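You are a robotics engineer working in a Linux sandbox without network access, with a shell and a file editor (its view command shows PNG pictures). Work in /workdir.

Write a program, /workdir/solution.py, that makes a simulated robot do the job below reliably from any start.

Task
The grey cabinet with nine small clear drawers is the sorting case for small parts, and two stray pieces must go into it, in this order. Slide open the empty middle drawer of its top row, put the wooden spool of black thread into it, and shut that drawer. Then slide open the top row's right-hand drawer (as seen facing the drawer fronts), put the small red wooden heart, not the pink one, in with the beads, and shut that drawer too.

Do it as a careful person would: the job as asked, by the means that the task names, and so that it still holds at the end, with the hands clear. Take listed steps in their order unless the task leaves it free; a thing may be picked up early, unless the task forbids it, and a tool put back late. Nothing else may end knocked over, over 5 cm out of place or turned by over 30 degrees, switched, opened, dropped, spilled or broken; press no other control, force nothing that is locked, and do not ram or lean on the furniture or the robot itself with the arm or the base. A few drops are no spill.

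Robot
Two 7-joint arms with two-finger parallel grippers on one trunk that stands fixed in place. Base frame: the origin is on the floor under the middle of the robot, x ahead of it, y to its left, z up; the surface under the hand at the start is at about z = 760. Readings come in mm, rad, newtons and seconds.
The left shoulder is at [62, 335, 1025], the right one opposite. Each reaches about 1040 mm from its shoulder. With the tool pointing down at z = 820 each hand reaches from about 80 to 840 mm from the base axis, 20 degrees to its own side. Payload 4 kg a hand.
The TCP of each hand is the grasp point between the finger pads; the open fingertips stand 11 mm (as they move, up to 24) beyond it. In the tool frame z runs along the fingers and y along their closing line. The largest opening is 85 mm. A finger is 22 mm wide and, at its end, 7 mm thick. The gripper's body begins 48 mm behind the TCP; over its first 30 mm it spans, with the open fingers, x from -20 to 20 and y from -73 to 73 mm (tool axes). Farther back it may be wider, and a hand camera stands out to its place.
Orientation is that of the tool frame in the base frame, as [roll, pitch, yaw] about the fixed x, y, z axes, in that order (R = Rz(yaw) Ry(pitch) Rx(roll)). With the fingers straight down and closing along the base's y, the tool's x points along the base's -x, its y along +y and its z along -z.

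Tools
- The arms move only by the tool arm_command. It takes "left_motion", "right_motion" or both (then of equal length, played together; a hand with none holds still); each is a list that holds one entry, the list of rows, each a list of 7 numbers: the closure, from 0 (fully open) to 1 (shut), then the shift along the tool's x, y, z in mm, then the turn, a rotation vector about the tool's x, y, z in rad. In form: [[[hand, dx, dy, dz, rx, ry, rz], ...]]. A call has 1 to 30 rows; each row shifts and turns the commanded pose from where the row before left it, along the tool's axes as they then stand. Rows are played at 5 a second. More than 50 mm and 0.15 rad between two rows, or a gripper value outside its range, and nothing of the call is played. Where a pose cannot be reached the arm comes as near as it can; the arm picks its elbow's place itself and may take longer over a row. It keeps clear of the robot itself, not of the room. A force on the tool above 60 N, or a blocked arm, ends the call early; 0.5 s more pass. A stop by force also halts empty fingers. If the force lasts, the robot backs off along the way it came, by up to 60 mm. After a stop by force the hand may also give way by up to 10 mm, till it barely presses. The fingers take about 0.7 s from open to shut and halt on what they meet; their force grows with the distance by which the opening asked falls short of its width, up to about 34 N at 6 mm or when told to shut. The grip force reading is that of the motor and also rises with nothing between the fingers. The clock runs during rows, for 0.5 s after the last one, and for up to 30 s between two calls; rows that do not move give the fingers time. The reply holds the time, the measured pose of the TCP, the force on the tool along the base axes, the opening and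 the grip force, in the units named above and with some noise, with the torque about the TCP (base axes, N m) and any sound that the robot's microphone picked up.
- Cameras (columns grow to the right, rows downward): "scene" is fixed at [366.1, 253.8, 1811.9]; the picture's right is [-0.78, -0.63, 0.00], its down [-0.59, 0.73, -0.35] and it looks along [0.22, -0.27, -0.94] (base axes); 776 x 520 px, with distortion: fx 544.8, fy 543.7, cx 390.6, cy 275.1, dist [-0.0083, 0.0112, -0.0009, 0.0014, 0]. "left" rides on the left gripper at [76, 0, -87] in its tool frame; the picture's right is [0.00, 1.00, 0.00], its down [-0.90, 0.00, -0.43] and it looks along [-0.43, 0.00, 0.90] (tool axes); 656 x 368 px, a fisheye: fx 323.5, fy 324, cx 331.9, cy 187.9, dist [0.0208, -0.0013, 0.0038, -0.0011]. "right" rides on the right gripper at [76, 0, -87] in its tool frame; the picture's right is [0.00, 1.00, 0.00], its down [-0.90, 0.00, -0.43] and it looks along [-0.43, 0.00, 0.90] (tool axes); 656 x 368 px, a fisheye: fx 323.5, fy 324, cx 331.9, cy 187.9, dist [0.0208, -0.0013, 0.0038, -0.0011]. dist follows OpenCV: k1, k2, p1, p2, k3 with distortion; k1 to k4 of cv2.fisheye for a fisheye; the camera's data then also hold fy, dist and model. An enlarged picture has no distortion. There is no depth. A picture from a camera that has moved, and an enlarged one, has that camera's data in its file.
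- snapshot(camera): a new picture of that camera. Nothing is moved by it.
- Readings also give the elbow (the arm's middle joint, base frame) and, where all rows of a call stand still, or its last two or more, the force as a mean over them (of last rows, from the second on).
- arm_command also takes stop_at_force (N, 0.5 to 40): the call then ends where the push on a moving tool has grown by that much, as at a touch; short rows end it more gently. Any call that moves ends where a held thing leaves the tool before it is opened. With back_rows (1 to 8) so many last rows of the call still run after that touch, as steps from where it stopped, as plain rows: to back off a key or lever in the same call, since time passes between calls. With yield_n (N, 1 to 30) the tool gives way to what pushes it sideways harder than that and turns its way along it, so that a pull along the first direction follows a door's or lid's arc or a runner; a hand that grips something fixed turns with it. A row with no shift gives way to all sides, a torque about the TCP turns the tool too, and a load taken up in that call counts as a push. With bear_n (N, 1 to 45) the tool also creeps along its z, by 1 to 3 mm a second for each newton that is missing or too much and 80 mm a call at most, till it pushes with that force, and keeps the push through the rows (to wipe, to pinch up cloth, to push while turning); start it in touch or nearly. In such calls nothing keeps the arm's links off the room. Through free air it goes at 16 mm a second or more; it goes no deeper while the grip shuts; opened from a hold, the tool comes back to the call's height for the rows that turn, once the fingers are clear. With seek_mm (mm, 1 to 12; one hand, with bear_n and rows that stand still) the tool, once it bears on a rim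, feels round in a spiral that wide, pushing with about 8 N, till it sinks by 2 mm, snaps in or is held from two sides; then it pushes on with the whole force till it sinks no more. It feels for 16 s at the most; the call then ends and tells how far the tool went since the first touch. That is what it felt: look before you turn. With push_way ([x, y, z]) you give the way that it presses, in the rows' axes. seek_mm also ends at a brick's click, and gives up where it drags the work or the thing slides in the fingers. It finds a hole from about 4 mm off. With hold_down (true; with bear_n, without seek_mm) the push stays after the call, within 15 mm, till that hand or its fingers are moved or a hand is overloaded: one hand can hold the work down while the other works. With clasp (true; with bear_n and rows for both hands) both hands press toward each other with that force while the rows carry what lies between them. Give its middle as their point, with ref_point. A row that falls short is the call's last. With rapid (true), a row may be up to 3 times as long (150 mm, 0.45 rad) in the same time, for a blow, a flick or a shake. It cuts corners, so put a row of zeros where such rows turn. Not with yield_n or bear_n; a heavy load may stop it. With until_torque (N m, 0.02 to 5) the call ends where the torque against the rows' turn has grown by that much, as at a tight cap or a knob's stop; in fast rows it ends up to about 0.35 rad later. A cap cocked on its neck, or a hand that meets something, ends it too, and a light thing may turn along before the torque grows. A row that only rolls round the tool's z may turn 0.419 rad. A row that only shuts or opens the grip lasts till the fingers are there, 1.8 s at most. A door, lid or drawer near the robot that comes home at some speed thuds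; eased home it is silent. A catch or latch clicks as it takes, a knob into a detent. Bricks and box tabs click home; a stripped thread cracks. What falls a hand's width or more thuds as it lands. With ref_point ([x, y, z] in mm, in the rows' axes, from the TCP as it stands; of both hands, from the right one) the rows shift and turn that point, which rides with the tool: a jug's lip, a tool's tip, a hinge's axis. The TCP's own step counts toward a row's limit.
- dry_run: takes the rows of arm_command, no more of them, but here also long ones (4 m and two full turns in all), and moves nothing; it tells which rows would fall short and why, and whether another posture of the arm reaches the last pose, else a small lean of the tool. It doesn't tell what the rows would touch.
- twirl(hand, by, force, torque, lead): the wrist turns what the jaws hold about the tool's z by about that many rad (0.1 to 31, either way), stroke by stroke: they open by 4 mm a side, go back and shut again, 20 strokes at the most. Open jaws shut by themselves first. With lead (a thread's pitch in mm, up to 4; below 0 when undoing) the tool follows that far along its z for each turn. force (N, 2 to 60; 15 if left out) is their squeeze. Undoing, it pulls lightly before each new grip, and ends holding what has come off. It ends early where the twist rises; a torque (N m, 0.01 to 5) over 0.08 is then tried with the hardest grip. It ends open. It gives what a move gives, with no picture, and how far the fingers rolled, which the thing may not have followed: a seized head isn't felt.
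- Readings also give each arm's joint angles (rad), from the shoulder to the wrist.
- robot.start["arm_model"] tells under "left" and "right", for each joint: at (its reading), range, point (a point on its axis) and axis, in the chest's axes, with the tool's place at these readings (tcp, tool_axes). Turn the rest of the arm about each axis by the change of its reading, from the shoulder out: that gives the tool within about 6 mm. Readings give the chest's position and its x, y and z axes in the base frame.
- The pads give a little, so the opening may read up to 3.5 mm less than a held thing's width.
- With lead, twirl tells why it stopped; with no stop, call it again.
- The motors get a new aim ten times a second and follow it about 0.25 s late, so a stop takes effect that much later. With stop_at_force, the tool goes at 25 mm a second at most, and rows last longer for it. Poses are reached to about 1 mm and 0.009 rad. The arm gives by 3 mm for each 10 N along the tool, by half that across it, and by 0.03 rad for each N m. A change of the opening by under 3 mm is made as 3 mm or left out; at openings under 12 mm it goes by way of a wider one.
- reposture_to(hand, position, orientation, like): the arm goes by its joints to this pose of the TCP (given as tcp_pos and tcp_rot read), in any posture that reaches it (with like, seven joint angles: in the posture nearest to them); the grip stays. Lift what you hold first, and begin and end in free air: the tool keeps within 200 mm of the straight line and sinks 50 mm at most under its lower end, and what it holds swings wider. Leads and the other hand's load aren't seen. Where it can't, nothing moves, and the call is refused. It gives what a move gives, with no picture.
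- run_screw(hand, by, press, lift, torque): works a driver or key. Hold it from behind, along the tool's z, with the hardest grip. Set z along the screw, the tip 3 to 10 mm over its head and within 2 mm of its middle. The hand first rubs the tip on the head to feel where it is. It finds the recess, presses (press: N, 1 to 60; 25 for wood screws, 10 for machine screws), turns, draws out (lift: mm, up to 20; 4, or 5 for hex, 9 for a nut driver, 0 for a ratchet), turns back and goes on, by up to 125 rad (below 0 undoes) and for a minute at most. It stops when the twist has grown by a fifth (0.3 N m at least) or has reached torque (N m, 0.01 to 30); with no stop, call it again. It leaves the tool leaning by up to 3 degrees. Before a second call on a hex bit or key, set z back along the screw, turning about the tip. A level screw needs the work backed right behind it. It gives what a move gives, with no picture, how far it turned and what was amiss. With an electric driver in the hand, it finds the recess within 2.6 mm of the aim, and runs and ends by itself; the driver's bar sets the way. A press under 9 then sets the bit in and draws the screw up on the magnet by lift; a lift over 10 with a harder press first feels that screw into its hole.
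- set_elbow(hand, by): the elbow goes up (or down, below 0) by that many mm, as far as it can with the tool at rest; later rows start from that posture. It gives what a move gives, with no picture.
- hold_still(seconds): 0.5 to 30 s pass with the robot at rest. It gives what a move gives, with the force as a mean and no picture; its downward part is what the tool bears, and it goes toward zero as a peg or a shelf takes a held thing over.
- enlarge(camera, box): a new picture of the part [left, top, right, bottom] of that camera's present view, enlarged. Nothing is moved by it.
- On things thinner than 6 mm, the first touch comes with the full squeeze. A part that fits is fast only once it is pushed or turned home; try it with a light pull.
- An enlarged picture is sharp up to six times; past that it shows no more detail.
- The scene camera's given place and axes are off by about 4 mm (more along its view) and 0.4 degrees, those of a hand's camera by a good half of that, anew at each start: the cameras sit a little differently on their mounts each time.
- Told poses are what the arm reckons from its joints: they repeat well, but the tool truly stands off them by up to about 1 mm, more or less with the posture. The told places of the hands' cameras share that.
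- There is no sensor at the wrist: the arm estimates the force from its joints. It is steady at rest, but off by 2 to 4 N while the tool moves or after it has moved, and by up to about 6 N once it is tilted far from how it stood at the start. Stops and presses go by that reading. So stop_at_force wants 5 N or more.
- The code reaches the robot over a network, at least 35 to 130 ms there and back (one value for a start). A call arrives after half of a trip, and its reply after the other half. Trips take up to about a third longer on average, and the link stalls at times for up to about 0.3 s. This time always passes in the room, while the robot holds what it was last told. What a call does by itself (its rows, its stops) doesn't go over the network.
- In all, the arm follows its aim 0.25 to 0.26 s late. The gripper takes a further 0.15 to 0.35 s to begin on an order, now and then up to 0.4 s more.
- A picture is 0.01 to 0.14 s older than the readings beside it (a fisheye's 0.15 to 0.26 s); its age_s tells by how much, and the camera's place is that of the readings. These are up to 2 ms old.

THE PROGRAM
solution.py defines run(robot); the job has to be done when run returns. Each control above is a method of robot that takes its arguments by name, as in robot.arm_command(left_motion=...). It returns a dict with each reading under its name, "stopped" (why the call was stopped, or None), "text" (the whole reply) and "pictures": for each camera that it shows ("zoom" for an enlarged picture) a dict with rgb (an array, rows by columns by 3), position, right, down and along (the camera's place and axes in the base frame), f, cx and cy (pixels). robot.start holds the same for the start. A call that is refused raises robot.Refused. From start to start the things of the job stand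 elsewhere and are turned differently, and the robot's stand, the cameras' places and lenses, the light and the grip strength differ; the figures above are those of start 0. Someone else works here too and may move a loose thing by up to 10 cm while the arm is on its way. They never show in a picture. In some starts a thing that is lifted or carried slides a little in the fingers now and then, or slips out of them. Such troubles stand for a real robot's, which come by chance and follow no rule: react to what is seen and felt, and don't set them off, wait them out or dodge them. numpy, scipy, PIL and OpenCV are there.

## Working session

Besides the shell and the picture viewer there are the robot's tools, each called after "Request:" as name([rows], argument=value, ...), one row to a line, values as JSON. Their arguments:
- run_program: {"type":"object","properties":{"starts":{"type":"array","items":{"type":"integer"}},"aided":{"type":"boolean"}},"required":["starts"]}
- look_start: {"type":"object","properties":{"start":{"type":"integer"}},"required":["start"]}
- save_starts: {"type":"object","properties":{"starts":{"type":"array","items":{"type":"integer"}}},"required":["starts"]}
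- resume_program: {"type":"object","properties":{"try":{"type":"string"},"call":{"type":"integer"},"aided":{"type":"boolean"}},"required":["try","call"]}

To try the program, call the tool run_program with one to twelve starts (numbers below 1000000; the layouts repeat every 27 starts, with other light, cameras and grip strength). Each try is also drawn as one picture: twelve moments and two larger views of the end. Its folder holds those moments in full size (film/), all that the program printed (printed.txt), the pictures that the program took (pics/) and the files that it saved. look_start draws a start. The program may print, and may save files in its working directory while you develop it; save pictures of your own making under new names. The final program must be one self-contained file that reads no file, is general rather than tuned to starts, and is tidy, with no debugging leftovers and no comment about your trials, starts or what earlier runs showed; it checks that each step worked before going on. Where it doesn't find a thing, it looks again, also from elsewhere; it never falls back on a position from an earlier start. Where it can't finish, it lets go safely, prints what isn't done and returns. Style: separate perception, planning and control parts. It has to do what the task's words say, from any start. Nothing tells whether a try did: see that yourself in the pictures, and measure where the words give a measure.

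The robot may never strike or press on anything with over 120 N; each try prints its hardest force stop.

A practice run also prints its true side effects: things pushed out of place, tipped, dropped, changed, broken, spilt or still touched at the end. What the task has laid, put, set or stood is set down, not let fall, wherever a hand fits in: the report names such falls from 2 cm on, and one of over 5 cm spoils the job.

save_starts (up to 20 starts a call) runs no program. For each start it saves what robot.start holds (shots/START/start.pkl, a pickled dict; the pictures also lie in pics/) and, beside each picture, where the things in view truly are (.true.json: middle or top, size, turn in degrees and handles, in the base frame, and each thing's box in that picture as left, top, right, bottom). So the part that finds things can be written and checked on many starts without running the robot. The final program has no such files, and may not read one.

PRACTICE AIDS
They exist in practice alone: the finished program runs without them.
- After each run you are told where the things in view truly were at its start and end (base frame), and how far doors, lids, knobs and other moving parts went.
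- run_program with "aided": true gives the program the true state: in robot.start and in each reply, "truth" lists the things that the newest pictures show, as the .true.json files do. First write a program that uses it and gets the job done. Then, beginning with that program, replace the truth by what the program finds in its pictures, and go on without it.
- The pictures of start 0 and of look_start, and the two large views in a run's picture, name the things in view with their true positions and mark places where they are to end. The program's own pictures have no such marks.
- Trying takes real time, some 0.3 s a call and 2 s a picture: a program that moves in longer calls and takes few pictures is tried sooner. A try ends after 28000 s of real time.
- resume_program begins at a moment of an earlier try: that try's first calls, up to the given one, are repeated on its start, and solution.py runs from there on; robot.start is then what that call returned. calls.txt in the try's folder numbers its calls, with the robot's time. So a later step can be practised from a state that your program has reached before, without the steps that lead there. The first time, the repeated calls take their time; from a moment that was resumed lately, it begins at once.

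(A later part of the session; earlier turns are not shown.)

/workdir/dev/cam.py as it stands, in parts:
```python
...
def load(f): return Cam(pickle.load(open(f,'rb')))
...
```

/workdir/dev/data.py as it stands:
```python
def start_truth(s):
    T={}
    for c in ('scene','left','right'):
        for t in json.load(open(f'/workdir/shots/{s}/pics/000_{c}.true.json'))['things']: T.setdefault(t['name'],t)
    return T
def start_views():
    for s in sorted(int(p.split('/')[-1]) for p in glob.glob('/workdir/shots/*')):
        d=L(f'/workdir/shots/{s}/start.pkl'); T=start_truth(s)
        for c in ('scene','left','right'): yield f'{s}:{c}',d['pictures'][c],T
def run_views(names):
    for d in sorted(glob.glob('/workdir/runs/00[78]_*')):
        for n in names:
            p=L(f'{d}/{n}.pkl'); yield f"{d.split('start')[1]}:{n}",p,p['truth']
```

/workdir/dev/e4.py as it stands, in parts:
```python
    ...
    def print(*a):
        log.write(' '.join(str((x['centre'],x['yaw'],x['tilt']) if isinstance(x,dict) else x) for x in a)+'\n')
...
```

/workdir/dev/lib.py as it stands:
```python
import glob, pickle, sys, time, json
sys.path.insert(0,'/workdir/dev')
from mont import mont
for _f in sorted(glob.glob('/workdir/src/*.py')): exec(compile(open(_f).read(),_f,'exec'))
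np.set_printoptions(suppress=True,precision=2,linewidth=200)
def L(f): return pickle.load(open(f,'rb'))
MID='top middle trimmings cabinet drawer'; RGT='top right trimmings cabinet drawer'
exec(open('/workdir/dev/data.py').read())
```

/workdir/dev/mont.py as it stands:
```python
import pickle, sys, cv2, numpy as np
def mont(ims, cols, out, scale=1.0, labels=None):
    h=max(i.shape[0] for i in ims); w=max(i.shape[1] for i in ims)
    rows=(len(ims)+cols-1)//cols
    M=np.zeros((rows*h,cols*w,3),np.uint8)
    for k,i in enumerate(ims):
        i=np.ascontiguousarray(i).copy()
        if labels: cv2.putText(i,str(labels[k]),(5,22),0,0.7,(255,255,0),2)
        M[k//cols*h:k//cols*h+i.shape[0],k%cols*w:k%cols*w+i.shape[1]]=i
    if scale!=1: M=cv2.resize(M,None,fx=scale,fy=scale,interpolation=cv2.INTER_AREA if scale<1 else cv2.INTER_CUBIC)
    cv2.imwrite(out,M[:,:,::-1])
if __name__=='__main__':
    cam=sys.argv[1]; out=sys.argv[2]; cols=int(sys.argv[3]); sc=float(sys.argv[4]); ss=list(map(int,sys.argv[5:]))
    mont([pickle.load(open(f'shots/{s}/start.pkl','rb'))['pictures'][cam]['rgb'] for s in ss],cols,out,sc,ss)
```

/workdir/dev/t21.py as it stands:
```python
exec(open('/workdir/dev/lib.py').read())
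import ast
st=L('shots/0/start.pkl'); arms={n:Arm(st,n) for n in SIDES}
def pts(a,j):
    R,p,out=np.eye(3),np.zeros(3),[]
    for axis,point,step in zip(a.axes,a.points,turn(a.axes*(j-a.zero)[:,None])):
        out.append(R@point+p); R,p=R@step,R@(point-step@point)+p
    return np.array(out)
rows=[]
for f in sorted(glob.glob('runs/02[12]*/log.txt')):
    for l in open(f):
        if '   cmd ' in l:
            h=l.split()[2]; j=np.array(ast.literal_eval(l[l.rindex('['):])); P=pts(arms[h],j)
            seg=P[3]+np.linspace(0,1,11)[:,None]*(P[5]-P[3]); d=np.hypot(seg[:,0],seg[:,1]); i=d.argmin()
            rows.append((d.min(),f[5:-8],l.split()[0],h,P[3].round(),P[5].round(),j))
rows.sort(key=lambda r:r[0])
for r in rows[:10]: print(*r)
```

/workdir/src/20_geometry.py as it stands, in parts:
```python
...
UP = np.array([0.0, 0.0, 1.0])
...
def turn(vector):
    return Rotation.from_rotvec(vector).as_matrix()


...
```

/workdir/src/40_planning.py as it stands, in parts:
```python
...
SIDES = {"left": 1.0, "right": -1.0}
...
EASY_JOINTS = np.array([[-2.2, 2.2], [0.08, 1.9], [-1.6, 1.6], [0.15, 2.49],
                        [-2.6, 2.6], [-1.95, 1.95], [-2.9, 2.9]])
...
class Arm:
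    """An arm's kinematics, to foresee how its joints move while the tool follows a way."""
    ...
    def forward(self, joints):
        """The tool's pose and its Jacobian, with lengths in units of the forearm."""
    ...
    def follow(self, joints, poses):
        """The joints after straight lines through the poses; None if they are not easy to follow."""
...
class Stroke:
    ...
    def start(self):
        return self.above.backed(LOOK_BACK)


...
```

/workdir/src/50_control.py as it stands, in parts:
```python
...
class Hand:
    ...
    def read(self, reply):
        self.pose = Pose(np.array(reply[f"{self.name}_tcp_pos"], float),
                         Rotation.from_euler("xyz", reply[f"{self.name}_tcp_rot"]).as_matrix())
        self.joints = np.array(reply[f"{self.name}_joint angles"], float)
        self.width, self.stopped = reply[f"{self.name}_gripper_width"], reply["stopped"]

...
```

Request:
run_program(starts=[67,147,148,149,150,151])

```text
start 67: the program ran to its end; ended at 370 s after 184 calls; force stops 0; side effects: none; picture: runs/023_start67/film.png
truly, at the start (base frame, mm): top middle trimmings cabinet drawer middle [800.0, 20.0, 929.0], slid to 0.0 (shut 0.0, open 117.0); thread spool middle [400.0, 355.0, 781.0], turned -70.0 degrees; top middle trimmings cabinet drawer inside top [802.0, 20.0, 913.0], turned -90.0 degrees; top right trimmings cabinet drawer middle [800.0, -96.0, 929.0], slid to 0.0 (shut 0.0, open 117.0); wooden heart middle [586.0, -268.0, 762.0], turned 118.0 degrees; top right trimmings cabinet drawer inside top [801.0, -96.0, 913.0], turned -90.0 degrees
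truly, at the end (base frame, mm): top middle trimmings cabinet drawer middle [796.0, 19.0, 929.0], slid to 0.0 (shut 0.0, open 117.0); thread spool middle [786.0, 17.0, 927.0], turned 89.0 degrees; top middle trimmings cabinet drawer inside top [798.0, 19.0, 913.0], turned -90.0 degrees; top right trimmings cabinet drawer middle [797.0, -97.0, 929.0], slid to 0.0 (shut 0.0, open 117.0); wooden heart middle [809.0, -101.0, 915.0], turned -133.0 degrees; top right trimmings cabinet drawer inside top [798.0, -97.0, 913.0], turned -90.0 degrees; length of yarn middle [626.0, 347.0, 768.0]; wooden star middle [670.0, -417.0, 762.0], turned -65.0 degrees; wooden heart middle [665.0, -466.0, 762.0], turned -40.0 degrees; wooden star middle [670.0, -516.0, 762.0], turned -15.0 degrees; pearl flower middle [705.0, -316.0, 762.0], turned -22.0 degrees; pearl flower middle [705.0, -298.0, 762.0], turned -39.0 degrees; leaf-patterned jar middle [581.0, 651.0, 827.0], turned 90.0 degrees; pearl flower middle [705.0, -280.0, 762.0], turned -56.0 degrees; pearl flower middle [725.0, -316.0, 762.0], turned 63.0 degrees; pearl flower middle [725.0, -298.0, 762.0], turned 46.0 degrees
truly, parts that move: top middle trimmings cabinet drawer slides from 0 (shut) to 117 (open) mm: 0 at the start, 0 to 112.1 on the way, 0 at the end; top right trimmings cabinet drawer slides from 0 (shut) to 117 (open) mm: 0 at the start, 0 to 111.6 on the way, 0 at the end; top left trimmings cabinet drawer slides from 0 (shut) to 117 (open) mm: 0 at the start, 0 to 0 on the way, 0 at the end; middle left trimmings cabinet drawer slides from 0 (shut) to 117 (open) mm: 0 at the start, 0 to 0 on the way, 0 at the end; banding wheel head turns from 0 (shut) to 360 (open) degrees: -0 at the start, -0 to -0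 on the way, -0 at the end; glue gun switch slides from 0 (shut) to 13 (open) mm: 0 at the start, 0 to 0 on the way, 0 at the end; middle middle trimmings cabinet drawer slides from 0 (shut) to 117 (open) mm: 0 at the start, 0 to 0 on the way, 0 at the end; bottom left trimmings cabinet drawer slides from 0 (shut) to 117 (open) mm: 0 at the start, 0 to 0 on the way, 0 at the end
Trouble: the spool slipped out of the left hand.
Trouble: the fingers missed the red heart.
Trouble: the red heart slipped out of the right hand.
Trouble: the red heart slipped out of the right hand.
Done: both pieces are in their drawers, and the drawers are shut.

start 147: the program ran to its end; ended at 341 s after 167 calls; force stops 0; side effects: none; picture: runs/023_start147/film.png
truly, at the start (base frame, mm): top middle trimmings cabinet drawer middle [900.0, -30.0, 929.0], slid to 0.0 (shut 0.0, open 117.0); thread spool middle [676.0, 249.0, 781.0], turned 115.0 degrees; top right trimmings cabinet drawer middle [900.0, -146.0, 929.0], slid to 0.0 (shut 0.0, open 117.0); wooden heart middle [638.0, -342.0, 762.0], turned -114.0 degrees
truly, at the end (base frame, mm): top middle trimmings cabinet drawer middle [898.0, -32.0, 929.0], slid to 0.0 (shut 0.0, open 117.0); thread spool middle [890.0, -32.0, 927.0], turned -97.0 degrees; top middle trimmings cabinet drawer inside top [899.0, -32.0, 913.0], turned -89.0 degrees; top right trimmings cabinet drawer middle [899.0, -148.0, 929.0], slid to 0.0 (shut 0.0, open 117.0); wooden heart middle [905.0, -143.0, 915.0], turned 56.0 degrees; leaf-patterned jar middle [681.0, 601.0, 827.0], turned 90.0 degrees; length of yarn middle [706.0, 272.0, 768.0]; wooden star middle [770.0, -467.0, 762.0], turned -65.0 degrees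; wooden heart middle [765.0, -516.0, 762.0], turned -40.0 degrees; pearl flower middle [805.0, -366.0, 762.0], turned -22.0 degrees; pearl flower middle [805.0, -348.0, 762.0], turned -39.0 degrees; pearl flower middle [805.0, -330.0, 762.0], turned -56.0 degrees; pearl flower middle [805.0, -312.0, 762.0], turned -73.0 degrees; wooden star middle [770.0, -566.0, 762.0], turned -15.0 degrees; pearl flower middle [805.0, -294.0, 762.0], turned -90.0 degrees; pearl flower middle [825.0, -366.0, 762.0], turned 63.0 degrees
truly, parts that move: top middle trimmings cabinet drawer slides from 0 (shut) to 117 (open) mm: 0 at the start, 0 to 112.3 on the way, 0 at the end; top right trimmings cabinet drawer slides from 0 (shut) to 117 (open) mm: 0 at the start, 0 to 110 on the way, 0 at the end; banding wheel head turns from 0 (shut) to 360 (open) degrees: -0 at the start, -0 to -0 on the way, -0 at the end; middle middle trimmings cabinet drawer slides from 0 (shut) to 117 (open) mm: 0 at the start, 0 to 0 on the way, 0 at the end; bottom left trimmings cabinet drawer slides from 0 (shut) to 117 (open) mm: 0 at the start, 0 to 0 on the way, 0 at the end; middle left trimmings cabinet drawer slides from 0 (shut) to 117 (open) mm: 0 at the start, 0 to 0 on the way, 0 at the end; top left trimmings cabinet drawer slides from 0 (shut) to 117 (open) mm: 0 at the start, 0 to 0 on the way, 0 at the end; middle right trimmings cabinet drawer slides from 0 (shut) to 117 (open) mm: 0 at the start, 0 to 0 on the way, 0 at the end
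Trouble: the spool slipped out of the left hand.
Trouble: the fingers missed the red heart.
Trouble: the red heart slipped out of the right hand.
Done: both pieces are in their drawers, and the drawers are shut.

start 148: the program ran to its end; ended at 335 s after 169 calls; force stops 0; side effects: none; picture: runs/023_start148/film.png
truly, at the start (base frame, mm): top middle trimmings cabinet drawer middle [800.0, 20.0, 929.0], slid to 0.0 (shut 0.0, open 117.0); thread spool middle [400.0, 355.0, 781.0], turned -70.0 degrees; top middle trimmings cabinet drawer inside top [802.0, 20.0, 913.0], turned -90.0 degrees; top right trimmings cabinet drawer middle [800.0, -96.0, 929.0], slid to 0.0 (shut 0.0, open 117.0); wooden heart middle [586.0, -268.0, 762.0], turned 118.0 degrees; top right trimmings cabinet drawer inside top [801.0, -96.0, 913.0], turned -90.0 degrees
truly, at the end (base frame, mm): top middle trimmings cabinet drawer middle [797.0, 19.0, 929.0], slid to 0.0 (shut 0.0, open 117.0); thread spool middle [788.0, 18.0, 927.0], turned -89.0 degrees; top middle trimmings cabinet drawer inside top [798.0, 19.0, 913.0], turned -90.0 degrees; top right trimmings cabinet drawer middle [798.0, -97.0, 929.0], slid to 0.0 (shut 0.0, open 117.0); wooden heart middle [802.0, -101.0, 915.0], turned 134.0 degrees; top right trimmings cabinet drawer inside top [799.0, -97.0, 913.0], turned -90.0 degrees; length of yarn middle [626.0, 347.0, 768.0]; wooden star middle [670.0, -417.0, 762.0], turned -65.0 degrees; wooden heart middle [665.0, -466.0, 762.0], turned -40.0 degrees; wooden star middle [670.0, -516.0, 762.0], turned -15.0 degrees; pearl flower middle [705.0, -316.0, 762.0], turned -22.0 degrees; pearl flower middle [705.0, -298.0, 762.0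], turned -39.0 degrees; leaf-patterned jar middle [581.0, 651.0, 827.0], turned 90.0 degrees; pearl flower middle [705.0, -280.0, 762.0], turned -56.0 degrees; pearl flower middle [725.0, -316.0, 762.0], turned 63.0 degrees; pearl flower middle [725.0, -298.0, 762.0], turned 46.0 degrees
truly, parts that move: top middle trimmings cabinet drawer slides from 0 (shut) to 117 (open) mm: 0 at the start, 0 to 111.5 on the way, 0 at the end; top right trimmings cabinet drawer slides from 0 (shut) to 117 (open) mm: 0 at the start, 0 to 110.1 on the way, 0 at the end; top left trimmings cabinet drawer slides from 0 (shut) to 117 (open) mm: 0 at the start, 0 to 0 on the way, 0 at the end; middle left trimmings cabinet drawer slides from 0 (shut) to 117 (open) mm: 0 at the start, 0 to 0 on the way, 0 at the end; banding wheel head turns from 0 (shut) to 360 (open) degrees: -0 at the start, -0 to -0 on the way, -0 at the end; glue gun switch slides from 0 (shut) to 13 (open) mm: 0 at the start, 0 to 0 on the way, 0 at the end; middle middle trimmings cabinet drawer slides from 0 (shut) to 117 (open) mm: 0 at the start, 0 to 0 on the way, 0 at the end; bottom left trimmings cabinet drawer slides from 0 (shut) to 117 (open) mm: 0 at the start, 0 to 0 on the way, 0 at the end
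Trouble: the spool slipped out of the left hand.
Trouble: the red heart slipped out of the right hand.
Trouble: the red heart slipped out of the right hand.
Done: both pieces are in their drawers, and the drawers are shut.

start 149: the program ran to its end; ended at 336 s after 158 calls; force stops 0; side effects: none; picture: runs/023_start149/film.png
truly, at the start (base frame, mm): top middle trimmings cabinet drawer middle [850.0, 70.0, 929.0], slid to 0.0 (shut 0.0, open 117.0); thread spool middle [587.0, -2.0, 781.0], turned 102.0 degrees; top middle trimmings cabinet drawer inside top [851.0, 70.0, 913.0], turned -90.0 degrees; top right trimmings cabinet drawer middle [850.0, -46.0, 929.0], slid to 0.0 (shut 0.0, open 117.0); wooden heart middle [534.0, -114.0, 762.0], turned 136.0 degrees; top right trimmings cabinet drawer inside top [851.0, -46.0, 913.0], turned -90.0 degrees
truly, at the end (base frame, mm): top middle trimmings cabinet drawer middle [847.0, 70.0, 929.0], slid to 0.0 (shut 0.0, open 117.0); thread spool middle [838.0, 72.0, 927.0], turned -89.0 degrees; top middle trimmings cabinet drawer inside top [849.0, 70.0, 913.0], turned -90.0 degrees; top right trimmings cabinet drawer middle [847.0, -46.0, 929.0], slid to 0.0 (shut 0.0, open 117.0); wooden heart middle [852.0, -41.0, 915.0], turned -132.0 degrees; top right trimmings cabinet drawer inside top [848.0, -46.0, 913.0], turned -90.0 degrees; length of yarn middle [676.0, 397.0, 768.0]; wooden heart middle [715.0, -415.0, 762.0], turned -40.0 degrees; wooden star middle [720.0, -366.0, 762.0], turned -65.0 degrees; wooden star middle [721.0, -465.0, 762.0], turned -15.0 degrees; wooden bead middle [798.0, 222.0, 922.0], turned -90.0 degrees; pearl flower middle [755.0, -266.0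, 762.0], turned -22.0 degrees; wooden bead middle [798.0, 198.0, 922.0], turned -90.0 degrees; pearl flower middle [755.0, -248.0, 762.0], turned -39.0 degrees; leaf-patterned jar middle [631.0, 701.0, 827.0], turned 90.0 degrees; pearl flower middle [775.0, -266.0, 762.0], turned 63.0 degrees
truly, parts that move: top middle trimmings cabinet drawer slides from 0 (shut) to 117 (open) mm: 0 at the start, 0 to 111.9 on the way, 0 at the end; top right trimmings cabinet drawer slides from 0 (shut) to 117 (open) mm: 0 at the start, 0 to 112.1 on the way, 0 at the end; top left trimmings cabinet drawer slides from 0 (shut) to 117 (open) mm: 0 at the start, 0 to 0 on the way, 0 at the end; middle left trimmings cabinet drawer slides from 0 (shut) to 117 (open) mm: 0 at the start, 0 to 0 on the way, 0 at the end; middle middle trimmings cabinet drawer slides from 0 (shut) to 117 (open) mm: 0 at the start, 0 to 0 on the way, 0 at the end; middle right trimmings cabinet drawer slides from 0 (shut) to 117 (open) mm: 0 at the start, 0 to 0 on the way, 0 at the end
Trouble: the spool slipped out of the left hand.
Trouble: the red heart slipped out of the right hand.
Done: both pieces are in their drawers, and the drawers are shut.

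start 150: the program ran to its end; ended at 320 s after 150 calls; force stops 0; side effects: none; picture: runs/023_start150/film.png
truly, at the start (base frame, mm): top middle trimmings cabinet drawer middle [850.0, 20.0, 929.0], slid to 0.0 (shut 0.0, open 117.0); thread spool middle [653.0, -50.0, 781.0], turned -15.0 degrees; top right trimmings cabinet drawer middle [850.0, -96.0, 929.0], slid to 0.0 (shut 0.0, open 117.0); wooden heart middle [692.0, -268.0, 762.0], turned 121.0 degrees; top right trimmings cabinet drawer inside top [851.0, -96.0, 913.0], turned -90.0 degrees
truly, at the end (base frame, mm): top middle trimmings cabinet drawer middle [847.0, 20.0, 929.0], slid to 0.0 (shut 0.0, open 117.0); thread spool middle [837.0, 20.0, 927.0], turned -92.0 degrees; top middle trimmings cabinet drawer inside top [849.0, 20.0, 913.0], turned -90.0 degrees; top right trimmings cabinet drawer middle [847.0, -96.0, 929.0], slid to 0.0 (shut 0.0, open 117.0); wooden heart middle [862.0, -99.0, 915.0], turned -133.0 degrees; top right trimmings cabinet drawer inside top [849.0, -96.0, 913.0], turned -90.0 degrees; length of yarn middle [676.0, 347.0, 768.0]; wooden star middle [720.0, -417.0, 762.0], turned -65.0 degrees; wooden heart middle [715.0, -466.0, 762.0], turned -40.0 degrees; wooden star middle [720.0, -516.0, 762.0], turned -15.0 degrees; leaf-patterned jar middle [631.0, 651.0, 827.0], turned 90.0 degrees; pearl flower middle [755.0, -316.0, 762.0], turned -22.0 degrees; pearl flower middle [755.0, -298.0, 762.0], turned -39.0 degrees; pearl flower middle [755.0, -280.0, 762.0], turned -56.0 degrees; pearl flower middle [775.0, -316.0, 762.0], turned 63.0 degrees; pearl flower middle [755.0, -262.0, 762.0], turned -73.0 degrees
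truly, parts that move: top middle trimmings cabinet drawer slides from 0 (shut) to 117 (open) mm: 0 at the start, 0 to 112.5 on the way, 0 at the end; top right trimmings cabinet drawer slides from 0 (shut) to 117 (open) mm: 0 at the start, 0 to 111.3 on the way, 0 at the end; top left trimmings cabinet drawer slides from 0 (shut) to 117 (open) mm: 0 at the start, 0 to 0 on the way, 0 at the end; banding wheel head turns from 0 (shut) to 360 (open) degrees: -0 at the start, -0 to -0 on the way, -0 at the end; bottom right trimmings cabinet drawer slides from 0 (shut) to 117 (open) mm: 0 at the start, 0 to 0 on the way, 0 at the end; middle middle trimmings cabinet drawer slides from 0 (shut) to 117 (open) mm: 0 at the start, 0 to 0 on the way, 0 at the end; bottom left trimmings cabinet drawer slides from 0 (shut) to 117 (open) mm: 0 at the start, 0 to 0 on the way, 0 at the end; middle left trimmings cabinet drawer slides from 0 (shut) to 117 (open) mm: 0 at the start, 0 to 0 on the way, 0 at the end
Trouble: the spool slipped out of the left hand.
Trouble: the red heart slipped out of the right hand.
Done: both pieces are in their drawers, and the drawers are shut.

start 151: the program ran to its end; ended at 323 s after 156 calls; force stops 0; side effects: none; picture: runs/023_start151/film.png
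truly, at the start (base frame, mm): top middle trimmings cabinet drawer middle [850.0, 20.0, 929.0], slid to 0.0 (shut 0.0, open 117.0); thread spool middle [624.0, 271.0, 781.0], turned 19.0 degrees; top middle trimmings cabinet drawer inside top [851.0, 20.0, 913.0], turned -90.0 degrees; top right trimmings cabinet drawer middle [850.0, -96.0, 929.0], slid to 0.0 (shut 0.0, open 117.0); wooden heart middle [676.0, -209.0, 762.0], turned -36.0 degrees; top right trimmings cabinet drawer inside top [851.0, -96.0, 913.0], turned -90.0 degrees
truly, at the end (base frame, mm): top middle trimmings cabinet drawer middle [846.0, 18.0, 929.0], slid to 0.0 (shut 0.0, open 117.0); thread spool middle [835.0, 18.0, 927.0], turned 91.0 degrees; top right trimmings cabinet drawer middle [847.0, -98.0, 929.0], slid to 0.0 (shut 0.0, open 117.0); wooden heart middle [855.0, -100.0, 915.0], turned 49.0 degrees; top right trimmings cabinet drawer inside top [849.0, -97.0, 913.0], turned -89.0 degrees; length of yarn middle [656.0, 315.0, 768.0]; wooden star middle [720.0, -416.0, 762.0], turned -65.0 degrees; wooden heart middle [715.0, -465.0, 762.0], turned -40.0 degrees; leaf-patterned jar middle [631.0, 651.0, 827.0], turned 90.0 degrees; wooden star middle [721.0, -515.0, 762.0], turned -15.0 degrees; pearl flower middle [755.0, -316.0, 762.0], turned -22.0 degrees; pearl flower middle [755.0, -298.0, 762.0], turned -39.0 degrees; pearl flower middle [755.0, -280.0, 762.0], turned -56.0 degrees; pearl flower middle [775.0, -316.0, 762.0], turned 63.0 degrees; pearl flower middle [755.0, -262.0, 762.0], turned -73.0 degrees; pearl flower middle [775.0, -298.0, 762.0], turned 46.0 degrees
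truly, parts that move: top middle trimmings cabinet drawer slides from 0 (shut) to 117 (open) mm: 0 at the start, 0 to 109 on the way, 0 at the end; top right trimmings cabinet drawer slides from 0 (shut) to 117 (open) mm: 0 at the start, 0 to 112.2 on the way, 0 at the end; top left trimmings cabinet drawer slides from 0 (shut) to 117 (open) mm: 0 at the start, 0 to 0 on the way, 0 at the end; banding wheel head turns from 0 (shut) to 360 (open) degrees: -0 at the start, -0 to -0 on the way, -0 at the end; middle middle trimmings cabinet drawer slides from 0 (shut) to 117 (open) mm: 0 at the start, 0 to 0 on the way, 0 at the end; bottom left trimmings cabinet drawer slides from 0 (shut) to 117 (open) mm: 0 at the start, 0 to 0 on the way, 0 at the end; middle right trimmings cabinet drawer slides from 0 (shut) to 117 (open) mm: 0 at the start, 0 to 0 on the way, 0 at the end
Trouble: the spool slipped out of the left hand.
Trouble: the red heart slipped out of the right hand.
Done: both pieces are in their drawers, and the drawers are shut.
```

```bash
cd /workdir && sed -i "s#runs/02\[12\]\*#runs/023*#" dev/t21.py && python3 dev/t21.py; f(){ awk -v a=$2 -v b=$3 '$1>=a && $1<=b' runs/$1/log.txt | grep -e ' cmd ' -e elbow -e reposture| sed 's/F \[[^]]*\]//' | cut -c1-150; echo; }; f 021_start0 98 116; f 022_start143 100 128; f 022_start124 44 80
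```

```text
67.16700802431687 023_start151 157.5 left [  30.   60. 1346.] [ 272.   18. 1150.] [ 1.71  0.69  1.11  2.06  1.36  0.16 -2.25]
68.41936196598773 023_start67 113.4 left [  64.   25. 1315.] [ 349.   38. 1182.] [ 1.59  0.8   1.31  1.92 -0.3   0.58 -0.84]
98.51680348204665 023_start151 80.6 left [  97.   16. 1302.] [ 349.   18. 1114.] [ 1.48  0.84  1.04  1.93 -0.7  -0.07 -0.2 ]
114.03173026523989 023_start148 109.0 left [  90.   71. 1355.] [ 352.   41. 1184.] [ 1.49  0.66  1.08  1.91  0.09  0.55 -1.2 ]
115.43118761208302 023_start151 58.7 left [ 113.   22. 1307.] [ 385.   21. 1149.] [ 1.43  0.82  1.1   1.82 -1.04  0.05  0.19]
128.1491390957173 023_start151 78.9 left [ 127.   16. 1297.] [ 379.   17. 1109.] [ 1.39  0.85  0.99  1.86 -0.68 -0.07 -0.2 ]
128.1823025182643 023_start151 77.3 left [ 127.   16. 1296.] [ 379.   17. 1108.] [ 1.39  0.86  0.99  1.86 -0.68 -0.06 -0.2 ]
136.10857004771478 023_start151 76.0 left [ 135.   17. 1296.] [ 387.   18. 1109.] [ 1.36  0.86  0.97  1.84 -0.68 -0.06 -0.19]
141.90351314563821 023_start151 84.1 left [  84.  114. 1385.] [ 268.   18. 1149.] [ 1.49  0.53  0.71  2.06 -1.58 -0.45  0.76]
159.86060370535668 023_start151 118.7 left [ 160.   -3. 1262.] [ 445.  -32. 1133.] [ 1.3   0.96  1.04  1.54 -0.42  0.99 -1.26]
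  98.7     cmd right 25 [585.7, -146.0, 787.3]  w 0.0 [-0.815, 1.566, -1.311, 1.761, 0.913, 0.464, 0.859]
 100.1     cmd right 4 [584.5, -147.1, 797.2]  w 0.0 [-0.817, 1.545, -1.319, 1.766, 0.901, 0.473, 0.848]
 102.1     cmd right 7 [569.5, -203.2, 836.3]  w 0.0 [-0.958, 1.513, -1.414, 1.791, 0.824, 0.616, 0.916]
 103.9     cmd right 2 [569.6, -203.0, 836.2]  w 84.7 [-0.958, 1.515, -1.414, 1.791, 0.824, 0.618, 0.916]
 108.8     cmd right 17 [521.8, -94.5, 938.6]  w 84.7 [1.656, 1.072, 1.562, 1.822, -0.745, 0.812, -0.548]
 112.9     elbow right [170.0, -145.1, 1386.0] [1.058, 0.532, 0.295, 1.799, 0.768, 0.808, -1.876]

 105.9     cmd left 29 [725.4, -28.7, 992.7]  w 27.6 [0.557, 0.803, -0.176, 1.011, 0.628, 0.911, -0.939]
 107.8     cmd left 7 [724.5, -29.9, 971.0]  w 27.6 [0.565, 0.819, -0.159, 1.049, 0.641, 0.864, -0.974]
 110.6     cmd left 11 [725.6, -29.7, 955.8]  w 27.6 [0.569, 0.833, -0.147, 1.073, 0.649, 0.829, -0.995]
 112.0     cmd left 2 [725.6, -29.7, 955.8]  w 34.7 [0.569, 0.833, -0.147, 1.073, 0.649, 0.829, -0.995]
 114.3     cmd left 9 [725.7, -29.8, 1029.0]  w 34.7 [0.56, 0.787, -0.182, 0.925, 0.592, 1.0, -0.878]
 115.9     cmd left 2 [725.7, -29.7, 1029.1]  w 85.1 [0.56, 0.787, -0.182, 0.925, 0.592, 1.0, -0.878]
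 120.1     cmd left 8 [537.4, -30.5, 985.1]  w 85.1 [1.616, 0.667, 0.878, 1.908, 1.138, 0.353, -2.039]
 121.7     elbow left [112.9, 108.9, 1379.0] [1.361, 0.564, 0.469, 1.897, 1.391, 0.588, -2.206]
 124.4     cmd left 5 [617.1, -29.5, 949.8]  w 85.1 [1.208, 0.712, 0.497, 1.77, 1.489, 0.44, -2.258]
 126.8     cmd left 9 [646.9, -29.9, 945.1]  w 85.1 [1.147, 0.75, 0.49, 1.702, 1.477, 0.407, -2.218]

  51.2     cmd left 8 [557.2, 308.8, 956.8]  w 85.3 [-1.028, 0.545, -1.1, 2.082, 0.358, 0.213, 0.34]
  56.7     cmd left 11 [648.3, 19.3, 985.4]  w 85.3 [1.424, 0.82, 1.103, 1.819, -1.066, 0.052, 0.229]
  61.2     elbow left [121.0, 35.2, 1318.9] [1.395, 0.785, 1.031, 1.815, 0.37, 0.031, -1.178]
  64.0     cmd left 5 [729.5, 17.7, 950.1]  w 85.3 [1.152, 0.897, 0.878, 1.609, 0.353, 0.026, -1.15]
  66.3     cmd left 9 [758.5, 18.2, 945.3]  w 85.3 [1.066, 0.923, 0.819, 1.518, 0.356, 0.051, -1.127]
  68.2     cmd left 2 [758.7, 19.5, 945.1]  w 67.1 [1.068, 0.923, 0.82, 1.517, 0.356, 0.056, -1.129]
  72.2     cmd left 17 [654.6, 17.8, 945.0]  w 67.1 [1.377, 0.89, 1.03, 1.824, 0.276, -0.044, -1.166]
  73.6     cmd left 4 [646.4, 18.4, 945.3]  w 67.1 [1.4, 0.887, 1.042, 1.848, 0.271, -0.052, -1.166]
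  74.9     cmd left 2 [646.3, 18.4, 945.3]  w 85.3 [1.4, 0.885, 1.044, 1.848, 0.271, -0.052, -1.166]
  76.5     cmd left 5 [616.1, 18.0, 950.9]  w 85.3 [1.492, 0.869, 1.096, 1.918, 0.25, -0.051, -1.166]
```

```bash
cd /workdir && ls runs/017_start130; cat runs/017_start130/printed.txt | head; grep -n -i -e block runs/017_start130/log.txt runs/017_start130/calls.txt | cut -c1-420; awk '$1>=84 && $1<=112' runs/017_start130/log.txt | grep -e ' cmd ' -e elbow -e reposture| sed 's/F \[[^]]*\]//' | cut -c1-150; cat dev/lib.py; python3 -c "
import pickle;s=pickle.load(open('/workdir/shots/0/start.pkl','rb'));print(s['arm_model']['left'])"
```

```text
calls.txt
film
film.png
log.txt
p1.pkl
p10.pkl
p11.pkl
p12.pkl
p13.pkl
p14.pkl
p15.pkl
p16.pkl
p17.pkl
p18.pkl
p19.pkl
p2.pkl
p20.pkl
p21.pkl
p22.pkl
p23.pkl
p24.pkl
p25.pkl
p26.pkl
p27.pkl
p28.pkl
p29.pkl
p3.pkl
p4.pkl
p5.pkl
p6.pkl
p7.pkl
p8.pkl
p9.pkl
pics
printed.txt
solution.py
Trouble: the right arm did not get through: stopped in row 4 (right hand): the arm was blocked (forearm on the robot's body); the commanded pose is now the measured one.
Trouble: the red heart slipped out of the right hand.
Trouble: the red heart lies where no hand can take it.
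Stopped: the red heart is nowhere to be seen. Not done: put the red heart into the top right drawer; shut the top right drawer; see that the top middle drawer has stayed shut.
runs/017_start130/log.txt:44: 102.1   STOP right stopped in row 4 (right hand): the arm was blocked (forearm on the robot's body); the commanded pose is now the measured one [] [530.2, 11.6, 966.7] F [0.7, -4.0, 3.2] w 85.2
runs/017_start130/log.txt:46: 102.1   ! look_at_drawer the right arm did not get through: stopped in row 4 (right hand): the arm was blocked (forearm on the robot's body); the commanded pose is now the measured one
  86.2     cmd right 5 [679.6, 18.0, 950.2]  w 85.2 [1.262, 0.859, 0.829, 1.663, 1.124, 0.143, -1.96]
  88.5     cmd right 9 [708.9, 18.1, 945.3]  w 85.2 [1.168, 0.878, 0.759, 1.583, 1.105, 0.161, -1.904]
  90.6     cmd right 2 [708.7, 19.2, 945.5]  w 67.2 [1.175, 0.881, 0.773, 1.587, 1.11, 0.143, -1.911]
  94.8     cmd right 18 [604.4, 18.2, 945.6]  w 67.2 [1.534, 0.895, 1.059, 1.857, 1.052, 0.045, -2.025]
  96.2     cmd right 4 [596.3, 18.3, 945.4]  w 67.2 [1.56, 0.897, 1.077, 1.876, 1.045, 0.044, -2.028]
  98.7     cmd right 2 [595.8, 19.0, 945.7]  w 85.2 [1.559, 0.894, 1.07, 1.874, 1.045, 0.049, -2.025]
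 100.3     cmd right 5 [565.9, 18.8, 950.6]  w 85.2 [1.646, 0.871, 1.101, 1.932, 1.026, 0.07, -2.025]
 102.1     cmd right 5 [530.2, 11.6, 966.7]  w 85.2 [1.698, 0.747, 1.016, 1.993, 1.234, 0.234, -2.201]
 105.9     cmd right 14 [519.3, -400.7, 980.1]  w 85.2 [-0.452, 0.344, -0.368, 1.707, 0.12, 0.944, 0.052]
 107.0     cmd left 3 [541.4, 318.8, 853.9]  w 27.2 [-0.36, 0.541, -0.532, 2.025, 0.812, 0.398, -0.782]
 109.6     cmd left 10 [541.1, 318.8, 815.5]  w 27.2 [-0.234, 0.597, -0.36, 2.061, 0.923, 0.264, -0.904]
import glob, pickle, sys, time, json
sys.path.insert(0,'/workdir/dev')
from mont import mont
for _f in sorted(glob.glob('/workdir/src/*.py')): exec(compile(open(_f).read(),_f,'exec'))
np.set_printoptions(suppress=True,precision=2,linewidth=200)
def L(f): return pickle.load(open(f,'rb'))
MID='top middle trimmings cabinet drawer'; RGT='top right trimmings cabinet drawer'
exec(open('/workdir/dev/data.py').read())
{'at': [0.44646, 0.00646, -0.05917, 1.36921, 0.00035, 1.76592, 2.63597], 'range': [[-3.05433, 3.05433], [-2.19911, 2.19911], [-3.05433, 3.05433], [0.03491, 2.53073], [-3.05433, 3.05433], [-2.04204, 2.04204], [-3.05433, 3.05433]], 'point': [[60.0, 330.0, -128.4], [62.3, 334.8, 0.0], [66.3, 340.0, 210.4], [64.4, 333.9, 420.8], [240.2, 229.3, 461.2], [331.1, 178.8, 481.7], [331.0, 178.6, 314.2]], 'axis': [[0.0, 0.0, -1.0], [0.4318, 0.902, 0.0], [0.0058, -0.0028, 1.0], [0.4843, 0.8749, -0.0004], [0.8584, -0.475, 0.1939], [0.4842, 0.875, 0.0], [0.0, 0.0, -1.0]], 'slides': [False, False, False, False, False, False, False], 'tcp': [331.0, 178.6, 172.2], 'tool_axes': [[-1.0, -0.0001, 0.0], [-0.0001, 1.0, 0.0], [0.0, 0.0, -1.0]]}
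```

```bash
cd /workdir && cat > dev/t28.py <<'E'
exec(open('/workdir/dev/lib.py').read())
import ast
st=L('shots/0/start.pkl'); arms={n:Arm(st,n) for n in SIDES}
def pts(a,j):
    R,p,out=np.eye(3),np.zeros(3),[]
    for axis,point,step in zip(a.axes,a.points,turn(a.axes*(j-a.zero)[:,None])):
        out.append(R@point+p); R,p=R@step,R@(point-step@point)+p
    return np.array(out)
def swivel(a,j):
    P=pts(a,j); u=P[5]-P[1]; u/=np.linalg.norm(u); e=P[3]-P[1]; e-=u*(e@u); v=UP-u*u[2]; v/=np.linalg.norm(v)
    return np.degrees(np.arctan2(a.side*np.cross(u,e)@v*-1,e@v))
EASY_JOINTS[:]=[[-3,3],[-2.2,2.2],[-3,3],[0,2.53],[-3,3],[-2.04,2.04],[-3,3]]
rows=[]
for f in sorted(glob.glob('runs/02[123]*/log.txt')):
    last={}
    for l in open(f):
        if 'reposture' in l: last={}
        if '   cmd ' in l or '  elbow ' in l:
            h=l.split()[2]; j=np.array(ast.literal_eval(l[l.rindex('['):])); a=arms[h]
            if h in last and ' cmd ' in l:
                j0=last[h]; A,B=a.forward(j0)[0],a.forward(j)[0]
                s0,s1=swivel(a,j0),swivel(a,j)
                if abs(s1-s0)>25:
                    p=a.follow(j0,[A,B])
                    rows.append((f[5:-8],l.split()[0],h,l.split()[3],f'{s0:.0f}->{s1:.0f}',None if p is None else f'pred {swivel(a,p):.0f}',f'j6 {j0[5]:.2f}->{j[5]:.2f} j5 {j0[4]:.2f}->{j[4]:.2f}', f'{np.hypot(*pts(a,j)[3][:2]):.0f}',A.p.round(),B.p.round(),s1))
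            last[h]=j
print(len(rows))
rows.sort(key=lambda r:float(r[7]))
for r in rows[:40]: print(*r[:-1])
E
python3 dev/t28.py
```

```text
116
021_start0 108.8 right 17 -82->69 pred 2 j6 0.62->0.81 j5 0.82->-0.74 58 [ 569. -203.  836.] [522. -95. 938.]
023_start151 157.5 left 11 -10->37 pred 14 j6 1.17->0.16 j5 0.40->1.36 67 [ 719.   19. 1021.] [534.  18. 985.]
023_start67 113.4 left 7 14->48 pred 48 j6 0.29->0.58 j5 -0.35->-0.30 68 [588. 177. 856.] [520. 138. 945.]
022_start143 120.1 left 8 -9->29 pred 10 j6 1.00->0.35 j5 0.59->1.14 86 [ 726.  -30. 1029.] [538. -30. 985.]
021_start4 58.6 right 11 -12->42 pred 52 j6 0.95->-0.64 j5 0.19->-0.12 114 [ 519. -400.  980.] [ 513. -123.  833.]
023_start148 109.0 left 7 7->35 pred 35 j6 0.43->0.55 j5 -0.04->0.09 114 [590. 178. 856.] [523. 139. 945.]
023_start151 58.7 left 11 -34->43 pred 41 j6 0.23->0.05 j5 0.58->-1.04 115 [556. 309. 958.] [648.  22. 984.]
022_start124 56.7 left 11 -31->42 pred 42 j6 0.21->0.05 j5 0.36->-1.07 117 [557. 309. 957.] [649.  21. 986.]
022_start146 129.8 left 8 -13->23 pred 5 j6 1.26->0.46 j5 0.41->1.49 123 [ 679.   15. 1027.] [488.  17. 985.]
022_start142 118.1 left 11 -18->17 pred 2 j6 1.19->0.55 j5 0.64->1.36 142 [ 727.  -33. 1026.] [536. -34. 986.]
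022_start141 317.6 left 15 -13->21 pred -4 j6 0.95->0.46 j5 0.22->1.24 150 [518. 401. 981.] [595. -36. 986.]
022_start141 110.8 left 8 -18->11 pred -2 j6 1.10->0.70 j5 0.69->1.40 154 [ 676.  -32. 1026.] [485. -33. 984.]
023_start151 118.7 left 10 16->46 pred 45 j6 0.07->0.99 j5 0.02->-0.42 160 [556. 180. 946.] [519.  74. 852.]
023_start150 176.4 right 8 5->34 pred 34 j6 0.02->-0.17 j5 0.48->0.08 163 [ 613. -268.  938.] [ 648. -100.  986.]
023_start67 158.4 left 12 -13->13 pred 5 j6 1.22->0.62 j5 0.42->1.52 163 [ 673.   18. 1019.] [485.  17. 985.]
022_start144 134.8 right 11 -7->18 pred -4 j6 0.94->1.04 j5 0.10->0.44 174 [ 519. -402.  980.] [ 440. -164.  937.]
023_start147 147.8 left 10 -22->15 pred -1 j6 1.14->0.52 j5 0.78->1.40 174 [ 770.  -33. 1027.] [587. -31. 985.]
022_start143 237.2 left 15 -7->19 pred 14 j6 0.95->0.39 j5 0.10->1.28 187 [520. 399. 981.] [644. -32. 986.]
022_start145 116.2 left 8 -23->8 pred -4 j6 1.29->0.71 j5 0.59->1.56 188 [ 676.   18. 1025.] [486.  17. 986.]
023_start147 57.4 left 11 2->29 pred 29 j6 0.12->0.26 j5 0.89->0.85 189 [601. 251. 957.] [698. -31. 985.]
022_start145 255.0 left 14 -15->13 pred -5 j6 0.97->0.50 j5 0.25->1.57 196 [519. 400. 981.] [592.  14. 986.]
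022_start146 253.1 left 14 -16->12 pred -6 j6 0.96->0.51 j5 0.28->1.57 202 [521. 400. 980.] [597.  13. 985.]
023_start151 247.1 right 9 -9->21 pred 16 j6 1.04->0.43 j5 0.15->0.56 220 [ 632. -264.  840.] [ 565. -225.  945.]
022_start146 70.2 left 14 -18->9 pred -7 j6 0.96->0.53 j5 0.31->1.68 221 [520. 399. 980.] [599.  21. 984.]
023_start67 364.0 left 14 -18->9 pred -7 j6 0.97->0.55 j5 0.30->1.66 221 [520. 400. 980.] [595.  19. 987.]
021_start4 88.2 right 5 12->40 pred 40 j6 0.23->-0.50 j5 0.35->0.11 240 [ 672. -130.  937.] [ 677. -129.  833.]
022_start144 185.3 right 9 -15->16 pred 10 j6 1.07->0.50 j5 0.27->0.68 240 [ 638. -255.  839.] [ 571. -216.  945.]
023_start151 317.5 left 14 -20->8 pred -6 j6 0.99->0.49 j5 0.34->1.62 245 [524. 401. 978.] [645.  17. 985.]
022_start124 125.4 left 8 46->-1 pred 48 j6 1.09->0.77 j5 -0.63->1.65 248 [ 728.   16. 1027.] [539.  18. 986.]
023_start148 329.8 left 14 -24->2 pred -13 j6 1.00->0.65 j5 0.42->1.67 255 [519. 400. 978.] [598.  19. 986.]
022_start142 144.8 right 10 -22->4 pred -13 j6 0.99->0.78 j5 0.39->0.89 264 [ 520. -399.  981.] [ 542. -139.  938.]
022_start140 278.1 left 14 -28->2 pred -15 j6 1.02->0.62 j5 0.49->1.64 271 [520. 400. 979.] [642.  14. 986.]
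023_start147 224.9 right 11 -27->15 pred 6 j6 1.10->0.33 j5 0.51->0.87 275 [ 638. -347.  840.] [ 571. -303.  937.]
023_start148 230.2 right 9 -20->6 pred -1 j6 1.21->0.63 j5 0.33->0.99 275 [ 589. -258.  936.] [ 522. -218.  944.]
022_start144 254.2 left 14 -27->2 pred -14 j6 1.02->0.59 j5 0.48->1.67 276 [520. 399. 980.] [647.  16. 985.]
022_start140 119.0 left 8 27->-9 pred 46 j6 1.02->0.91 j5 -0.26->1.70 287 [ 727.   19. 1027.] [537.  18. 986.]
023_start150 244.8 right 9 -23->5 pred -2 j6 1.40->0.63 j5 0.37->0.95 293 [ 637. -256.  968.] [ 570. -218.  945.]
022_start141 191.9 right 7 -27->-1 pred -1 j6 0.13->-0.77 j5 0.44->-1.13 295 [ 569. -273.  944.] [ 486. -151.  985.]
023_start149 150.4 right 13 -50->14 pred 13 j6 0.81->0.29 j5 0.39->0.02 302 [ 696. -139.  846.] [637. -89. 845.]
023_start149 262.0 right 8 -20->5 pred 5 j6 1.51->0.18 j5 0.31->1.26 306 [ 649. -184. 1020.] [ 571. -185.  945.]
```

```bash
cd /workdir && grep -n -i elbow runs/022_start124/calls.txt | cut -c1-200 | head; sed -n 18,30p runs/022_start124/calls.txt | cut -c1-160; cp solution.py /tmp/sol_inject.py; cat > solution.py <<'E'
def run(robot):
    print(robot.start['left_elbow'], robot.start['left_joint angles'])
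    for by in (200,200,200,200):
        r=robot.set_elbow(hand='left',by=by)
        print(r['clock'],r['left_elbow'],r['left_joint angles'],r['stopped'],r['left_tcp_pos'])
        print([l for l in r['text'].split('\n') if 'elbow' in l.lower()][:3])
E
```

```text
21:21 61.2 s set_elbow
32:32 83.7 s set_elbow
18 52.3 s hold_still
19 52.4 s snapshot
20 56.7 s arm_command
21 61.2 s set_elbow
22 62.2 s hold_still
23 62.3 s snapshot
24 64.0 s arm_command
25 66.3 s arm_command
26 68.2 s arm_command
27 72.2 s arm_command
28 73.6 s arm_command
29 74.9 s arm_command
30 76.5 s arm_command
```

Request:
resume_program(try="022_start124", call=20)

```text
start 124: the program ran to its end; ended at 67 s after 4 calls; force stops 0; side effects: none; picture: runs/024_start124/film.png
truly, at the start (base frame, mm): top middle trimmings cabinet drawer middle [850.0, 20.0, 929.0], slid to 0.0 (shut 0.0, open 117.0); thread spool middle [624.0, 271.0, 781.0], turned 19.0 degrees; top right trimmings cabinet drawer middle [850.0, -96.0, 929.0], slid to 0.0 (shut 0.0, open 117.0); wooden heart middle [676.0, -210.0, 762.0], turned -36.0 degrees; top right trimmings cabinet drawer inside top [851.0, -96.0, 913.0], turned -90.0 degrees
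truly, at the end (base frame, mm): top middle trimmings cabinet drawer middle [850.0, 20.0, 929.0], slid to 0.0 (shut 0.0, open 117.0); thread spool middle [624.0, 271.0, 781.0], turned 19.0 degrees; top right trimmings cabinet drawer middle [850.0, -96.0, 929.0], slid to 0.0 (shut 0.0, open 117.0); wooden heart middle [676.0, -210.0, 762.0], turned -36.0 degrees; top right trimmings cabinet drawer inside top [851.0, -96.0, 913.0], turned -90.0 degrees; wooden bead middle [800.0, -60.0, 922.0], turned -90.0 degrees; wooden bead middle [800.0, 100.0, 922.0], turned -90.0 degrees; wooden bead middle [826.0, -70.0, 922.0], turned -90.0 degrees; pink ribbon reel middle [812.0, 44.0, 850.0], turned 30.0 degrees; pink ribbon reel middle [815.0, -4.0, 850.0], turned 30.0 degrees; wooden bead middle [800.0, 172.0, 922.0], turned -90.0 degrees; purple ribbon reel middle [811.0, -72.0, 850.0], turned 60.0 degrees; blue ribbon reel middle [816.0, 112.0, 850.0], turned 0.0 degrees; wooden bead middle [826.0, 162.0, 922.0], turned -90.0 degrees; middle middle trimmings cabinet drawer middle [850.0, 20.0, 858.0], slid to 0.0 (shut 0.0, open 117.0); top left trimmings cabinet drawer middle [850.0, 136.0, 929.0], slid to 0.0 (shut 0.0, open 117.0)
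truly, parts that move: top middle trimmings cabinet drawer slides from 0 (shut) to 117 (open) mm: 0 at the start, 0 to 0 on the way, 0 at the end; top right trimmings cabinet drawer slides from 0 (shut) to 117 (open) mm: 0 at the start, 0 to 0 on the way, 0 at the end; top left trimmings cabinet drawer slides from 0 (shut) to 117 (open) mm: 0 at the start, 0 to 0 on the way, 0 at the end; banding wheel head turns from 0 (shut) to 360 (open) degrees: -0 at the start, -0 to -0 on the way, -0 at the end; glue gun switch slides from 0 (shut) to 13 (open) mm: 0 at the start, 0 to 0 on the way, 0 at the end; middle middle trimmings cabinet drawer slides from 0 (shut) to 117 (open) mm: 0 at the start, 0 to 0 on the way, 0 at the end
[113.9, 23.0, 1306.9] [1.424, 0.82, 1.103, 1.819, -1.066, 0.052, 0.229]
61.1 [121.0, 35.0, 1318.9] [1.393, 0.784, 1.031, 1.815, 0.393, 0.031, -1.203] None [648.6, 19.2, 985.3]
['left_elbow: [121.0, 35.0, 1318.9]', 'right_elbow: [184.1, -392.9, 1422.1]']
65.1 [199.8, 138.9, 1373.0] [0.963, 0.592, 0.304, 1.798, 1.642, 0.469, -2.22] None [649.0, 19.5, 985.3]
['left_elbow: [199.8, 138.9, 1373.0]', 'right_elbow: [184.1, -392.9, 1422.1]']
66.0 [198.9, 139.0, 1373.2] [0.963, 0.592, 0.305, 1.799, 1.642, 0.469, -2.22] None [648.8, 19.4, 985.1]
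['left_elbow: [198.9, 139.0, 1373.2]', 'right_elbow: [184.1, -392.9, 1422.1]']
66.9 [198.9, 139.0, 1373.2] [0.963, 0.592, 0.305, 1.799, 1.642, 0.469, -2.22] None [648.8, 19.4, 985.0]
['left_elbow: [198.9, 139.0, 1373.2]', 'right_elbow: [184.1, -392.9, 1422.1]']
```

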